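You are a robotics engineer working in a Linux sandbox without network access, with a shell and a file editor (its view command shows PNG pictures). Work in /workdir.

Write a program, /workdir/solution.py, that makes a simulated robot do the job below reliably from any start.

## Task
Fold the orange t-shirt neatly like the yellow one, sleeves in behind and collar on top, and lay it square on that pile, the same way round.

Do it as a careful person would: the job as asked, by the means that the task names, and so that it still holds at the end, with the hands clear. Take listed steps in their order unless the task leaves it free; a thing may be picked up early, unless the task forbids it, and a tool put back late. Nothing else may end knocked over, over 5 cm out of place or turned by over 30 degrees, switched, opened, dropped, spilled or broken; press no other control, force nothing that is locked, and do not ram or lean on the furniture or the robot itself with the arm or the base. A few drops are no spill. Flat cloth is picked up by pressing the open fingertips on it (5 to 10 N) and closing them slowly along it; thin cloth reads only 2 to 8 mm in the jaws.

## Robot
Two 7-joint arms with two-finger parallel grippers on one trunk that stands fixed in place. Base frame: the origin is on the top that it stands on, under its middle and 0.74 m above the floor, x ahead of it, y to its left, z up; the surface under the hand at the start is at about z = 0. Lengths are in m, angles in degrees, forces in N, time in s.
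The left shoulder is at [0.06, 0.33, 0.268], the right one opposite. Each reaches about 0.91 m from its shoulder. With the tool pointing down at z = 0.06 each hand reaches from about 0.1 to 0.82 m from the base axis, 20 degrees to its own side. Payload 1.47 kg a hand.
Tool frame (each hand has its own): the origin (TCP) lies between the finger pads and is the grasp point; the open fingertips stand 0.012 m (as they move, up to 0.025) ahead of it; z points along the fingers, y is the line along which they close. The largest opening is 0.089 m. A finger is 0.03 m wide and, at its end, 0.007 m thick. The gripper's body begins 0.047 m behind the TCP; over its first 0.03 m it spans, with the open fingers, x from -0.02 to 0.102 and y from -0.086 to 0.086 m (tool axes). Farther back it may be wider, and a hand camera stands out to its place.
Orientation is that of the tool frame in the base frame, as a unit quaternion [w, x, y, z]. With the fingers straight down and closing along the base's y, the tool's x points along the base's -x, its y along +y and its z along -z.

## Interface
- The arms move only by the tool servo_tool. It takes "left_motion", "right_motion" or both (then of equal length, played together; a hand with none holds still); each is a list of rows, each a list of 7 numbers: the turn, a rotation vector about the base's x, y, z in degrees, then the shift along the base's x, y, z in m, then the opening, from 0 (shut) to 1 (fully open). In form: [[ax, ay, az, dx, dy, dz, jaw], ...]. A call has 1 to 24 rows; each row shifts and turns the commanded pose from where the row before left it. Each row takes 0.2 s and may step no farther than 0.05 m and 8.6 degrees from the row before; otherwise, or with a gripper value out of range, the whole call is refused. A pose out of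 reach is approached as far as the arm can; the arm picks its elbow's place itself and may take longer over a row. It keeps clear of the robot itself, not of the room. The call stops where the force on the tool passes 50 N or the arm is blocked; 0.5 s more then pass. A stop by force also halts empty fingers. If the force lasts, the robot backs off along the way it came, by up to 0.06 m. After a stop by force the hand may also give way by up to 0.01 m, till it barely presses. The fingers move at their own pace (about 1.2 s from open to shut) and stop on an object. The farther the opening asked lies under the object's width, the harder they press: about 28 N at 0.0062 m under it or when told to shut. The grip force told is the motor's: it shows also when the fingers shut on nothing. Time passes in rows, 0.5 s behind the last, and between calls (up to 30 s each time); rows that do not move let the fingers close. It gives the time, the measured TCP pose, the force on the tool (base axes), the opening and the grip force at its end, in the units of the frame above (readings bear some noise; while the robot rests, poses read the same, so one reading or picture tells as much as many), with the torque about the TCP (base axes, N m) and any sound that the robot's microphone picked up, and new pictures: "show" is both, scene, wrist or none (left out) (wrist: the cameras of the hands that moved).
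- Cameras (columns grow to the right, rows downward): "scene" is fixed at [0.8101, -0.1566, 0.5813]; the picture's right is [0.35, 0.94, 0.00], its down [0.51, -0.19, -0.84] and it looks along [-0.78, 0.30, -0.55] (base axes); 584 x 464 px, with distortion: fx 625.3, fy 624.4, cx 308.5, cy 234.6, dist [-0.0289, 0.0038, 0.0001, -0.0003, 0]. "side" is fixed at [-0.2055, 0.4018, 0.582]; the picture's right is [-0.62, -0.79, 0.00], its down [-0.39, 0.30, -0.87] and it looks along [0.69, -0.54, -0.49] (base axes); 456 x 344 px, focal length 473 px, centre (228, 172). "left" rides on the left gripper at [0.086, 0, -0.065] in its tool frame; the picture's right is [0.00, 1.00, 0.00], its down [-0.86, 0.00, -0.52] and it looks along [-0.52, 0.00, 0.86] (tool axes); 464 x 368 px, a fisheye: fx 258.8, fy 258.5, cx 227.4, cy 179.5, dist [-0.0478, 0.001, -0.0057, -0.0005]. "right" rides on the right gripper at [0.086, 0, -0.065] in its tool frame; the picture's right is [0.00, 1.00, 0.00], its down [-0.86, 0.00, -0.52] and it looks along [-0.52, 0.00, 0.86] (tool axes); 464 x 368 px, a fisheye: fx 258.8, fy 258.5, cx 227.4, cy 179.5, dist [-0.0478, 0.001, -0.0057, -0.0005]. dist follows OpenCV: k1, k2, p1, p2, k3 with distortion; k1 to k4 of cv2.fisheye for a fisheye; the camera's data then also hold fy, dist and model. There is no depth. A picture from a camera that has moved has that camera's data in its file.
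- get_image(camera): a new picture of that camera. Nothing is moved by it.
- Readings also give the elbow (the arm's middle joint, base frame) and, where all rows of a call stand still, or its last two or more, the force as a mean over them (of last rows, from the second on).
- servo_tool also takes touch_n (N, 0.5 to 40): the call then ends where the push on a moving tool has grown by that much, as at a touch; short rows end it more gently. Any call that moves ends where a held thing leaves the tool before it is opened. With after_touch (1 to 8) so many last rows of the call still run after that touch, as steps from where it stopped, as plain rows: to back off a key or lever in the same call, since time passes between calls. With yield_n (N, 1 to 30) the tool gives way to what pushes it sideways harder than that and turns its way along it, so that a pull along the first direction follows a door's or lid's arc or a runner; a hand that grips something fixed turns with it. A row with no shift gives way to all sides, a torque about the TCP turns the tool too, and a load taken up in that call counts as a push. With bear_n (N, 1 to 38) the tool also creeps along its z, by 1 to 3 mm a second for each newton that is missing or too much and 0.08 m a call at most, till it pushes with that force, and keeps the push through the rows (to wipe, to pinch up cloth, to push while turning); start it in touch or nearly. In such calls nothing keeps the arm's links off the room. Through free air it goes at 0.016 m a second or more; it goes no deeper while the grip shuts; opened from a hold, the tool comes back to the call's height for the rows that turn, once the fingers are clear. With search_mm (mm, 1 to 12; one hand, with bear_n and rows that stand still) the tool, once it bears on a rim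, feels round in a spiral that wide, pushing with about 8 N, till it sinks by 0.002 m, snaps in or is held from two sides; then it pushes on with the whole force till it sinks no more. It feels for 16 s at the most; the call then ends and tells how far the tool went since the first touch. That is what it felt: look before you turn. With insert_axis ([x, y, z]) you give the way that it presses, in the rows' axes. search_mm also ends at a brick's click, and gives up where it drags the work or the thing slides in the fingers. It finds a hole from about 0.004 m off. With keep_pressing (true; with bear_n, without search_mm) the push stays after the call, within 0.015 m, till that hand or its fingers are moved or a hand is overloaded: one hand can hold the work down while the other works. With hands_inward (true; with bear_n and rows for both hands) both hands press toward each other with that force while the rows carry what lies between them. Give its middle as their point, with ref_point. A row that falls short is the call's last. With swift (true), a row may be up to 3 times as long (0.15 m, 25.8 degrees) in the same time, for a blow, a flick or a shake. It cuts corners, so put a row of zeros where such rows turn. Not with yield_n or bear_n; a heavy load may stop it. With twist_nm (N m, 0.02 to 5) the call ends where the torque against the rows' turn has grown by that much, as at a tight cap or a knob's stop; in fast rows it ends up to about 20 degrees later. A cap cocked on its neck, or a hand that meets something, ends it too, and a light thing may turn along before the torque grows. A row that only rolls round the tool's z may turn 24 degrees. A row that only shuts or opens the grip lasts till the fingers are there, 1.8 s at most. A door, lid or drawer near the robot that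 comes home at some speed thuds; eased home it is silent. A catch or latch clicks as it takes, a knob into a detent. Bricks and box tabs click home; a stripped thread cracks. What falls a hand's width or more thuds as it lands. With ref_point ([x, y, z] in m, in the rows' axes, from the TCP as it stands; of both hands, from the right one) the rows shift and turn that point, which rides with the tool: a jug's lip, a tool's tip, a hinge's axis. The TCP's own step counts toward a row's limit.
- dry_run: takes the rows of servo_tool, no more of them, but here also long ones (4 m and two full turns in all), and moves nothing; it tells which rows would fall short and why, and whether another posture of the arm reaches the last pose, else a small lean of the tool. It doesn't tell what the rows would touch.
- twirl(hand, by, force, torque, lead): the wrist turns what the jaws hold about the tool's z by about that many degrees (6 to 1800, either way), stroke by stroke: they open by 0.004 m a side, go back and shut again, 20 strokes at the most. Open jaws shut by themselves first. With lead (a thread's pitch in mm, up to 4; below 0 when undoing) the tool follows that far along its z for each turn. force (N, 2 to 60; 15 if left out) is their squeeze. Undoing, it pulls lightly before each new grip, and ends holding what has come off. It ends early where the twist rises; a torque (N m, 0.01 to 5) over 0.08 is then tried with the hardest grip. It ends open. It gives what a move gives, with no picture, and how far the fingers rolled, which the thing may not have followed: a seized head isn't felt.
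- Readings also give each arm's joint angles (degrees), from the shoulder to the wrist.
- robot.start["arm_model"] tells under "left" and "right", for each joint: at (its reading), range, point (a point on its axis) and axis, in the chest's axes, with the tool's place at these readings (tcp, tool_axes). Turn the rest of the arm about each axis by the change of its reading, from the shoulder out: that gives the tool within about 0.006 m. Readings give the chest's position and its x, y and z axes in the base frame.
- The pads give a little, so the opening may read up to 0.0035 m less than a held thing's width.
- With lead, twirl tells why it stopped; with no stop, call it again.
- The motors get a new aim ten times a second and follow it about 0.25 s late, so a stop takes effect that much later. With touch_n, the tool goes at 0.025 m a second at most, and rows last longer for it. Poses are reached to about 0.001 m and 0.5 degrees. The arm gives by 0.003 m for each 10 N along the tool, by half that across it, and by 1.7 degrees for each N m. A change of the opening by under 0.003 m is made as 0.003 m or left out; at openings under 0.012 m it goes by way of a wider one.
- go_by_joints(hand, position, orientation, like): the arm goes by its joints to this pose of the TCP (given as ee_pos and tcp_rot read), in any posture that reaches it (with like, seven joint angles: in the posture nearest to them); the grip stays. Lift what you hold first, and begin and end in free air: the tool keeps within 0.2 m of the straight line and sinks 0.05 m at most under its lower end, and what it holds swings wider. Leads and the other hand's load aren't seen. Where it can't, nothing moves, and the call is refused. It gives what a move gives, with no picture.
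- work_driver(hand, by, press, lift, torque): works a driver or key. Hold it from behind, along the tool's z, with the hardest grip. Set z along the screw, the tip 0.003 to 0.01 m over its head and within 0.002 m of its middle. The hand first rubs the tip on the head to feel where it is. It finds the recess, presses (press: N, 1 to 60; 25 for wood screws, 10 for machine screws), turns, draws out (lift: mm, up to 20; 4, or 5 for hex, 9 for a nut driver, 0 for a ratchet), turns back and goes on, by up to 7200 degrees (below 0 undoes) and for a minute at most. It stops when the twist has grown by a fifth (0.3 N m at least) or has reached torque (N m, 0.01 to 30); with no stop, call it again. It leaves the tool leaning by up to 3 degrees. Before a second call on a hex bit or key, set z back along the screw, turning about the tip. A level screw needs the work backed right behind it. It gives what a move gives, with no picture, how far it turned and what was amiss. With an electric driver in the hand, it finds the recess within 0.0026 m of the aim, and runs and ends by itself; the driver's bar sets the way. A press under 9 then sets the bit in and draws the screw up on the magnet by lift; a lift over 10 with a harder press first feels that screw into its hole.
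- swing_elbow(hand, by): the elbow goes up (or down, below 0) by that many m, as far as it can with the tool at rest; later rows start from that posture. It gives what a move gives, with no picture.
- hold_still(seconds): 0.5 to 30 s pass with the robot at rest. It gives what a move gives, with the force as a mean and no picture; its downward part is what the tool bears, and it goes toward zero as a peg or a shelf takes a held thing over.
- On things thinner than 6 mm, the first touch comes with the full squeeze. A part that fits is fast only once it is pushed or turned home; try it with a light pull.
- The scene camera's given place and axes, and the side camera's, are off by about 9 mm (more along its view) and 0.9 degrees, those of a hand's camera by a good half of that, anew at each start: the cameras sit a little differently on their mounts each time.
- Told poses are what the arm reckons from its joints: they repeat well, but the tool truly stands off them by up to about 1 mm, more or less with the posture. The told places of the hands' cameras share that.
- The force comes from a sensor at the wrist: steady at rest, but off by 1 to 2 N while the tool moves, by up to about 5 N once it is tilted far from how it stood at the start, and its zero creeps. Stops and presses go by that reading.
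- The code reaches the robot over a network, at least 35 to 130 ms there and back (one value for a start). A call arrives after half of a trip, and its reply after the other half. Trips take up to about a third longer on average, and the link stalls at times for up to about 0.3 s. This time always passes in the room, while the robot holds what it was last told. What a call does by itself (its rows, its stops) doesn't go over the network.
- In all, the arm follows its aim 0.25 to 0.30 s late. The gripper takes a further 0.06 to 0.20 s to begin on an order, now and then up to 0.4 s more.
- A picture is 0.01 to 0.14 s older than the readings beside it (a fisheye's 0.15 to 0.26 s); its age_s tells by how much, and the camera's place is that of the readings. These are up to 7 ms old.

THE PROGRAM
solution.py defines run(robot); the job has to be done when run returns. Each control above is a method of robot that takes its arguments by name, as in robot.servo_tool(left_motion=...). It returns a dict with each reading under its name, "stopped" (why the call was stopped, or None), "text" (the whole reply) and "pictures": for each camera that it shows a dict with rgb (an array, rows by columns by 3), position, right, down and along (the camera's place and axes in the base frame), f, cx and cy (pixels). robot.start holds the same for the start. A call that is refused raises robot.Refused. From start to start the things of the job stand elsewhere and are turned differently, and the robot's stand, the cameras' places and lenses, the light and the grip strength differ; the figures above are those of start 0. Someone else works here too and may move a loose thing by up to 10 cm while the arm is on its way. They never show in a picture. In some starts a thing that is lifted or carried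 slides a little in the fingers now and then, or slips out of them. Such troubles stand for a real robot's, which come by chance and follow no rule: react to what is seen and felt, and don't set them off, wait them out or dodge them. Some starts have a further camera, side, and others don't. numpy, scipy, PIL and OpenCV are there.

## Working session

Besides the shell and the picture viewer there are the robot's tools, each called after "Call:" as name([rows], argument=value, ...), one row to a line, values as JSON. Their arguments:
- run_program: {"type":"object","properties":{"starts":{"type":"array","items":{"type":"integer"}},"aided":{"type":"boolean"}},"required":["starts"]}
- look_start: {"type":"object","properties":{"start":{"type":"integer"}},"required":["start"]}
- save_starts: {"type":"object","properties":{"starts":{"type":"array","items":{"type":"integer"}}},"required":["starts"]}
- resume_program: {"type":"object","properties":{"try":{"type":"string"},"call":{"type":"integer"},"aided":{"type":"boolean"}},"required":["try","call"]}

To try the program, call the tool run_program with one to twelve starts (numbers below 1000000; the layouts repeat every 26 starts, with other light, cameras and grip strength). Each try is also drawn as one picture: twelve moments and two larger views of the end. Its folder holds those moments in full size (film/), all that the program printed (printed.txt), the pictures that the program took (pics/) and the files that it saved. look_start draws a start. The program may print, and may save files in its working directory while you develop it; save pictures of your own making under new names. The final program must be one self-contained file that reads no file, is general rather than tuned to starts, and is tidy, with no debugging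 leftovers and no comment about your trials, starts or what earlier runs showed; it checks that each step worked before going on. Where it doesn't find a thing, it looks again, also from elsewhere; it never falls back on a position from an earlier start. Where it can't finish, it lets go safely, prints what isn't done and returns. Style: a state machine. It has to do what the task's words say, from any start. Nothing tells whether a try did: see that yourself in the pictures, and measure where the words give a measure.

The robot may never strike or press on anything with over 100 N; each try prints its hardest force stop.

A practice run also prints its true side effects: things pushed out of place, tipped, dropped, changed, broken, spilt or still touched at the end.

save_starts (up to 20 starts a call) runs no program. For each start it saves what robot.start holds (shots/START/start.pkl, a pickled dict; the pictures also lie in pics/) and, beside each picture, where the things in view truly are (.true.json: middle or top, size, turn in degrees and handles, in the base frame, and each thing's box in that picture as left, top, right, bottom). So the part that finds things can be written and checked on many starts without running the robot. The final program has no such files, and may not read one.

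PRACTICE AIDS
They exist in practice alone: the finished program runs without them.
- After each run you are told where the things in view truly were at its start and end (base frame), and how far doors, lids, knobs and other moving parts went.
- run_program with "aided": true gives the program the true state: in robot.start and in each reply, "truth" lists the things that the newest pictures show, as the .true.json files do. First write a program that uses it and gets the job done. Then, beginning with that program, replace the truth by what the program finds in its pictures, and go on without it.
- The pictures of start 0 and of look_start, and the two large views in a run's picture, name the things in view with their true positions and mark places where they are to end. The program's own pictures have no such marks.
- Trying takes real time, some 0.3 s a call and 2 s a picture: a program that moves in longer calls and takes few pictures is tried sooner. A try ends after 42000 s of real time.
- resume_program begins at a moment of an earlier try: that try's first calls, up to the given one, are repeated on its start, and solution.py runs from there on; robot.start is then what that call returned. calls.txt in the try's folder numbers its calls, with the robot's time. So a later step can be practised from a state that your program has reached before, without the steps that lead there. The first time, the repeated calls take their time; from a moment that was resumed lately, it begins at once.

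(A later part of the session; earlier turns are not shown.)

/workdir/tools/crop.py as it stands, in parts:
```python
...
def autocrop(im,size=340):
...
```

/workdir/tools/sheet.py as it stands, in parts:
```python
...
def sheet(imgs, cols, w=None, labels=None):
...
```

```bash
cd /workdir; cat old/exp.py; cat old/base.py | head -220; cat /tmp/t3.py; cat tools/pics.py tools/show.sh tools/sheet.py
```

```text
import os
PILES = {0:(.396,-.349),1:(.289,.188),2:(.285,-.428),3:(.29,-.279),4:(.183,-.533),5:(.203,.021),6:(.257,-.198),7:(.384,.343),8:(.354,-.469),9:(.396,-.289),10:(.26,-.164),11:(.234,-.035),12:(.261,-.163),13:(.371,.132),14:(.378,-.201),15:(.387,-.095),16:(.327,.442),17:(.245,-.146),18:(.367,.118),19:(.405,-.253),20:(.374,-.183),21:(.29,.432),22:(.284,.33),23:(.293,-.345),24:(.376,-.259),25:(.279,-.258)}
SH = {"left": np.array([0.06, 0.33]), "right": np.array([0.06, -0.33])}


def layout(robot):
    c = [t["centre"][:2] for t in robot.start["truth"] if "yellow" in t["name"]][0]
    return min(PILES, key=lambda k: np.hypot(*(np.array(PILES[k]) - c)))


def tell(r):
    t = shirt_truth(r)
    if t: log("   TRUE", t["own_corners"], t["neck"], t["lies_open"], t["top_z"])
    return t


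def ang(v):
    return np.degrees(np.arctan2(v[1], v[0]))


def rel(h, p, yaw):
    return (yaw - ang(np.asarray(p)[:2] - SH[h])) % 360


def glide(g, goals, step=0.048, **kw):
    """goals: hand -> (pos, yaw, pitch, jaw); the yaw goes the way round that the wrist allows."""
    n, plan = 1, {}
    for h, (p, yaw, pitch, jaw) in goals.items():
        p = np.array(p, float)
        y0, p0, _ = (g.rot[h] * DOWN.inv()).as_euler("ZYX", degrees=True)
        a0, a1 = ang(g.pos[h][:2] - SH[h]), ang(p[:2] - SH[h])
        off = -12 if h == "left" else 12
        y0 = a0 + off + (y0 - a0 - off) % 360
        y1 = a1 + off + (yaw - a1 - off) % 360
        n = max(n, int(np.ceil(np.linalg.norm(p - g.pos[h]) / step)), int(np.ceil((abs(y1 - y0) + abs(pitch - p0)) / (24 if kw.get("swift") else 8.2))))
        plan[h] = (p, y0, y1, p0, pitch, jaw)
    return g.play({h: [(g.pos[h] + (p - g.pos[h]) * k / n, tool_rot(y0 + (y1 - y0) * k / n, p0 + (p1 - p0) * k / n), j) for k in range(1, n + 1)] for h, (p, y0, y1, p0, p1, j) in plan.items()}, **kw)


def look(g, name):
    glide(g, {h: ([0.36, s * 0.2, 0.36], ang(np.array([0.36, s * 0.2]) - SH[h]) + rel(h, g.pos[h], (g.rot[h] * DOWN.inv()).as_euler("ZYX", degrees=True)[0]), 0, 1) for h, s in zip(HANDS, (1.3, -1.3))}, swift=True, step=0.1)
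    r = glide(g, {"left": ([0.24, 0.14, 0.45], 180, 22, 1), "right": ([0.24, -0.14, 0.45], 180, 22, 1)}, show="wrist", swift=True, step=0.1)
    t = tell(r)
    save_map(name + "l.png", r["pictures"]["left"], 0.005, r.get("truth"))
    save_map(name + "r.png", r["pictures"]["right"], 0.005, r.get("truth"))
    return t


def pinch(g, spots, w=0.4):
    glide(g, {h: ([*(p + 0.06 * unit(p - spots["left" if h == "right" else "right"][0])), 0.2], y, 0, w) for h, (p, y) in spots.items()}, swift=True, step=0.1)
    glide(g, {h: ([*p, 0.08], y, 0, w) for h, (p, y) in spots.items()})
    glide(g, {h: ([*p, 0.029], y, 0, w) for h, (p, y) in spots.items()})
    g.play({h: [(g.pos[h], g.rot[h], j) for j in (w, w * .5, 0)] for h in spots}, bear_n=7, show="wrist")


def spread(g, P, Q, along, yc, sign, length, name, guess=0.0, w=0.4, zend=0.04):
    """sign(P is left) gives the way of travel along x."""
    swap = (P[1] + 0.3 * (0.0)) < Q[1]
    L, R = (Q, P) if swap else (P, Q)
    sgn = sign * (-1 if swap else 1)
    u = ang(L - R)
    best = None
    for fl in (0, 180):
        for fr in (0, 180):
            yl, yr = 180 + fl + 90 * along, fr + 90 * along
            rs = [rel("left", L, u + yl) + 10, rel("right", R, u + yr) - 10]
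            e = [rs[0] + (90 - u) - (ang(np.array([0.35, yc + 0.13]) - SH["left"]) - ang(L - SH["left"])), rs[1] + (90 - u) - (ang(np.array([0.35, yc - 0.13]) - SH["right"]) - ang(R - SH["right"]))]
            m = min(min(x, 360 - x) for x in rs + e)
            sc = min(m, 50) - (0 if along else (fl > 0) * 12 + (fr > 0) * 12 + 100 * (fl > 0 and fr > 0))
            if best is None or sc > best[0]: best = (sc, yl, yr)
    _, yl, yr = best
    log("spread", name, L, R, u, best, sgn)
    pinch(g, {"left": (L, u + yl), "right": (R, u + yr)}, w)
    d = np.linalg.norm(L - R) / 2
    x0 = 0.56 if sgn < 0 else 0.17
    x1 = x0 + sgn * 0.43
    z = length + 0.06
    m = (L + R) / 2
    def both(x, z, d, j=0, **kw):
        return glide(g, {"left": ([x, yc + d, z], 90 + yl, 0, j), "right": ([x, yc - d, z], 90 + yr, 0, j)}, **kw)
    glide(g, {"left": ([*L, 0.2], u + yl, 0, 0), "right": ([*R, 0.2], u + yr, 0, 0)})
    d = max(d, guess / 2)
    xm = min(max(x0, 0.22), 0.5)
    both(xm, z, d)
    r = both(xm, z, d + 0.08, touch_n=4, step=0.005, show="scene")
    tell(r)
    d = (g.pos["left"][1] - g.pos["right"][1]) / 2 - 0.003
    both(x0, length + 0.02, d)
    tell(both(x1, zend, d, show="scene"))
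    both(x1 + sgn * 0.005, zend, d, 0.35)
    both(x1 + sgn * 0.03, 0.09, d, 0.35)
    return look(g, name)


def run(robot):
    g = Rig(robot)
    k = layout(robot)
    log(os.getcwd(), k)
    t = shirt_truth(robot.start)
    c = np.array(t["centre"][:2]); n = np.array(t["neck"][:2]) - c
    a = np.arctan2(n[1], n[0]); R = np.array([[np.cos(a), -np.sin(a)], [np.sin(a), np.cos(a)]])
    A = c + R @ [0.105, 0.0]; B = c + R @ [-0.078, -0.083]
    yc = {16: -0.03, 7: -0.08, 4: 0.0, 8: 0.0, 2: 0.02}.get(k, 0.08)
    sign, second, along = {0: (-1, "side", 0), 2: (-1, "hem", 0), 3: (1, "side", 0), 4: (1, "hem", 0), 8: (-1, "side", 1), 23: (1, "side", 1), 9: (1, "hem", 1), 16: (-1, "side", 0), 7: (1, "side", 0)}[k]
    t = spread(g, A, B, 0, yc, sign, 0.40, "m1")
    K = lambda i: np.array(t["own_corners"][i][:2])
    if second == "side":
        t = spread(g, K(0), K(3), along, yc, 1 if abs(K(0)[1] - K(3)[1]) < 0 else -1, 0.42, "m2", 0.2)
    else:
        t = spread(g, K(0), K(1), along, yc, 1, 0.42, "m2", 0.22)
    t = spread(g, K(0), K(1), along, yc, 1, 0.42, "m3", 0.22)
import time
import numpy as np
import cv2
from scipy.spatial.transform import Rotation as Rot

HANDS = ("left", "right")
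DOWN = Rot.from_quat([0, 1, 0, 0])


def log(*a):
    with open("log.txt", "a") as f:
        print(*a, file=f)


def unit(v):
    v = np.asarray(v, float)
    return v / (np.linalg.norm(v) + 1e-12)


def tool_rot(yaw=0.0, pitch=0.0, roll=0.0):
    """Fingers down, closing along y; pitch > 0 swings the fingers back toward the camera's side."""
    return Rot.from_euler("ZYX", [yaw, pitch, roll], degrees=True) * DOWN


def project(pic, pts):
    d = np.asarray(pts, float) - pic["position"]
    x, y, z = d @ pic["right"], d @ pic["down"], d @ pic["along"]
    k = pic.get("dist")
    if pic.get("model") == "fisheye":
        r = np.hypot(x, y) + 1e-12
        t = np.arctan2(r, z)
        t2 = t * t
        s = t * (1 + t2 * (k[0] + t2 * (k[1] + t2 * (k[2] + t2 * k[3])))) / r
        u, v, ok = x * s, y * s, t < 1.05
    else:
        zz = np.maximum(z, 1e-6)
        u, v = x / zz, y / zz
        r2 = u * u + v * v
        ok = (z > 0.02) & (r2 < 1.0)
        if k is not None:
            s = 1 + r2 * (k[0] + r2 * (k[1] + r2 * k[4]))
            u, v = (u * s + 2 * k[2] * u * v + k[3] * (r2 + 2 * u * u),
                    v * s + k[2] * (r2 + 2 * v * v) + 2 * k[3] * u * v)
    return pic["cx"] + pic["f"] * u, pic["cy"] + pic.get("fy", pic["f"]) * v, ok


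class Rig:
    def __init__(self, robot):
        self.robot = robot
        self.take(robot.start)
        self.jaw = {h: min(1.0, robot.start[h + "_grip_width"] / 0.0889) for h in HANDS}
        self.cmd = {h: (self.pos[h].copy(), self.rot[h]) for h in HANDS}

    def take(self, r):
        self.r = r
        self.pos = {h: np.array(r[h + "_ee_pos"], float) for h in HANDS}
        self.rot = {h: Rot.from_quat(np.roll(r[h + "_tcp_rot"], -1)) for h in HANDS}
        return r

    def play(self, paths, **kw):
        """paths: hand -> list of (pos, rot, jaw), one per row."""
        n = len(next(iter(paths.values())))
        last = {h: (self.pos[h], self.rot[h]) for h in paths}
        for i in range(0, n, 24):
            args = {}
            for h, path in paths.items():
                rows = []
                p0, r0 = last[h]
                for p, r, j in path[i:i + 24]:
                    rows.append([*(r * r0.inv()).as_rotvec(degrees=True), *(p - p0), j])
                    p0, r0 = p, r
                last[h] = (p0, r0)
                args[h + "_motion"] = [[float(x) for x in row] for row in rows]
                self.jaw[h] = rows[-1][6]
            t = time.time()
            r = self.take(self.robot.servo_tool(**args, **kw))
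            log("t=%.1f real %.1f" % (r["time_s"], time.time() - t), r["stopped"],
                  *[(h, self.pos[h].tolist(), r[h + "_contact_force"], r[h + "_grip_width"]) for h in paths])
            if r["stopped"]:
                break
        return r

    def move(self, goals, step=0.045, hold=0, **kw):
        """goals: hand -> (pos, rot, jaw), None keeps."""
        full, n = {}, 1
        for h, (p, r, j) in goals.items():
            p = self.pos[h] if p is None else np.array(p, float)
            r = self.rot[h] if r is None else r
            j = self.jaw[h] if j is None else j
            rv = (r * self.rot[h].inv()).as_rotvec()
            n = max(n, int(np.ceil(np.linalg.norm(p - self.pos[h]) / step)), int(np.ceil(np.degrees(np.linalg.norm(rv)) / 8.4)))
            full[h] = (p, rv, j)
        paths = {h: [(self.pos[h] + (p - self.pos[h]) * min(k / n, 1), Rot.from_rotvec(rv * min(k / n, 1)) * self.rot[h], j)
                     for k in range(1, n + 1 + hold)] for h, (p, rv, j) in full.items()}
        return self.play(paths, **kw)
import sys,glob,json; sys.path.insert(0,'/workdir/tools')
from lib import *
from pics import load
from sheet import sheet
import pickle,time
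def world(k):
    d=glob.glob(f'/workdir/runs/00[56]_start{k}')[0]
    vs=[View(load(f)) for f in sorted(glob.glob(d+'/pics/002_[lr]*.png'))+sorted(glob.glob(d+'/pics/003_[lr]*.png'))]
    r=Room(vs)
    T={}
    for f in glob.glob(f'/workdir/shots/{k}/pics/*.true.json'):
        for t in json.load(open(f))['things']: T[t['name']]=t
    y=T['folded yellow t-shirt']; a=y['yaw']+90
    return r,Pile([*(np.array(y['centre'][:2])-.1145*heading(a)),a],.189,.229,.042)
if __name__=='__main__':
  ims=[];L=[]
  for k in ([int(a) for a in sys.argv[1:]] or range(23)):
    r,pile=world(k); t=time.time(); p=Planner(r,pile)
    land=min(p.landings.values())
    lay=np.min([c for h,c in p.lay.items() if h[0]=='shoulders'],0)
    tot=p.fold+lay; i=np.argmin(tot)
    print(k,'n',len(p.frames),'land %.1f'%land,'best fold %.1f lay %.1f foot %.1f'%(p.fold[i]-land,lay[i],p.foot[i]),'dir',p.frames[i,2],'ok',(tot<tot[i]+2).sum(),
      'again by class',[float(round(min((p.again[f]+p.foot)[np.cos(np.radians(p.frames[:,2]-a))>.9].min(initial=999),999),1)) for f,a in ((1,180),(1,0))],'t %.1f'%(time.time()-t))
    im=cv2.resize(room_image(r),None,fx=1,fy=1)
    cv2.polylines(im,[((on_table(p.frames[i],*np.array(BODY[:1]+SLEEVE+BODY[2:]+[(-a,b) for a,b in (BODY[:1]+SLEEVE+BODY[2:])[::-1]]).T)-r.grid.low)/.005)[:,::-1].astype(np.int32)],1,(0,0,255),1)
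    ims.append(im[:,40:320]);L.append(k)
  cv2.imwrite('/workdir/view/a.png',sheet(ims,6,260,L))
import json,glob,cv2,numpy as np,os
def load(f):
    f=f.replace('.png','').replace('.json','')
    d=json.load(open(f+'.json'))
    p={k:(np.array(v) if isinstance(v,list) else v) for k,v in d.items()}
    p['rgb']=cv2.imread(f+'.png')[...,::-1].copy()
    return p
#!/bin/bash
# show.sh RUNDIR : log digest + sheet of scene pics and maps
cd /workdir; R=runs/$1
grep "real [0-9][0-9]\|TRUE\|edge" $R/log.txt | cut -c1-170
python - $R <<'PY'
import sys,glob,cv2
sys.path.insert(0,'tools')
from sheet import sheet
from crop import autocrop
R=sys.argv[1]
ims=[cv2.imread(f) for f in sorted(glob.glob(R+'/pics/*scene.png'))]
ims+=[cv2.resize(autocrop(cv2.imread(f),220),(464,464),interpolation=cv2.INTER_CUBIC) for f in sorted(glob.glob(R+'/f?.png'))]
cv2.imwrite('view/a.png',sheet([cv2.resize(i[:,-464:] if i.shape[1]>464 else i,(464,464)) for i in ims],4,350))
PY
import sys, cv2, numpy as np
def sheet(imgs, cols, w=None, labels=None):
    if w is None: w=imgs[0].shape[1]
    out=[]
    h=max(int(round(i.shape[0]*w/i.shape[1])) for i in imgs)
    for k,i in enumerate(imgs):
        if i.ndim==2: i=cv2.cvtColor(i,cv2.COLOR_GRAY2BGR)
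        r=cv2.resize(i,(w,int(round(i.shape[0]*w/i.shape[1]))),interpolation=cv2.INTER_AREA)
        c=np.zeros((h,w,3),np.uint8); c[:r.shape[0]]=r
        if labels: 
            cv2.putText(c,str(labels[k]),(3,14),0,0.5,(0,0,0),3); cv2.putText(c,str(labels[k]),(3,14),0,0.5,(255,255,255),1)
        out.append(c)
    while len(out)%cols: out.append(np.zeros_like(out[0]))
    return np.vstack([np.hstack(out[i:i+cols]) for i in range(0,len(out),cols)])
if __name__=='__main__':
    out,cols,w=sys.argv[1],int(sys.argv[2]),int(sys.argv[3])
    fs=sys.argv[4:]
    cv2.imwrite(out,sheet([cv2.imread(f) for f in fs],cols,w,[f.replace('/pics/','/').replace('.png','')[-22:] for f in fs]))
```

View /workdir/start0/pics/000_scene.png

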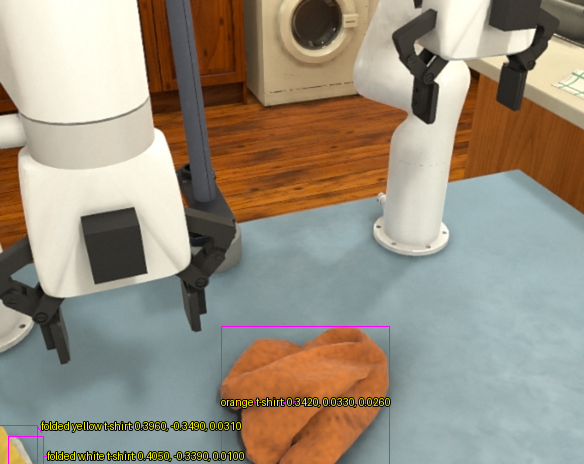

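```bash
cd /workdir; ls runs/007_start4 runs/008_start4 runs/013_start4; python - <<'E'
import sys,glob,cv2
sys.path.insert(0,'tools')
from sheet import sheet
from crop import autocrop
ims=[];L=[]
for k in (0,2,3,4,7,8,9,16,23):
    for m in ('m1','m2','m3'):
        f=f'runs/007_start{k}/{m}l.png'
        i=cv2.imread(f)
        if i is None: continue
        ims.append(cv2.resize(autocrop(i,300),(300,300)));L.append(f'{k}{m}')
cv2.imwrite('view/a.png',sheet(ims,9,170,L))
E
cat tools/crop.py
```

```text
runs/007_start4:
calls.txt
film
film.png
log.txt
m1l.png
m1r.png
m2l.png
m2r.png
m3l.png
m3r.png
pics
printed.txt
solution.py

runs/008_start4:
calls.txt
f0.png
film
film.png
log.txt
pics
printed.txt
solution.py

runs/013_start4:
calls.txt
f0.png
f1.png
film
film.png
log.txt
pics
printed.txt
solution.py
import sys,cv2,numpy as np
sys.path.insert(0,'/workdir/tools')
from sheet import sheet
def autocrop(im,size=340):
    hsv=cv2.cvtColor(im,cv2.COLOR_BGR2HSV)
    m=((hsv[...,0]>5)&(hsv[...,0]<16)&(hsv[...,1]>140)&(hsv[...,2]>110)).astype(np.uint8)
    m=cv2.morphologyEx(m,cv2.MORPH_OPEN,np.ones((7,7)))
    n,l,st,c=cv2.connectedComponentsWithStats(m)
    best=None
    for k in range(1,n):
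        d=np.hypot(c[k][0]-im.shape[1]/2,c[k][1]-im.shape[0]/2)
        s=st[k,4]/(1+(d/150)**4)
        if best is None or s>best[0]: best=(s,k)
    if best is None: return im
    x,y,w,h,_=st[best[1]]
    p=cv2.copyMakeBorder(im,size,size,size,size,0)
    cx,cy=x+w//2+size,y+h//2+size
    return p[cy-size//2:cy+size//2,cx-size//2:cx+size//2]
if __name__=='__main__':
    out,cols,w=sys.argv[1],int(sys.argv[2]),int(sys.argv[3]); fs=sys.argv[4:]
    cv2.imwrite(out,sheet([autocrop(cv2.imread(f)) for f in fs],cols,w,[f.replace('runs/','').replace('.png','').replace('start','s') for f in fs]))
```

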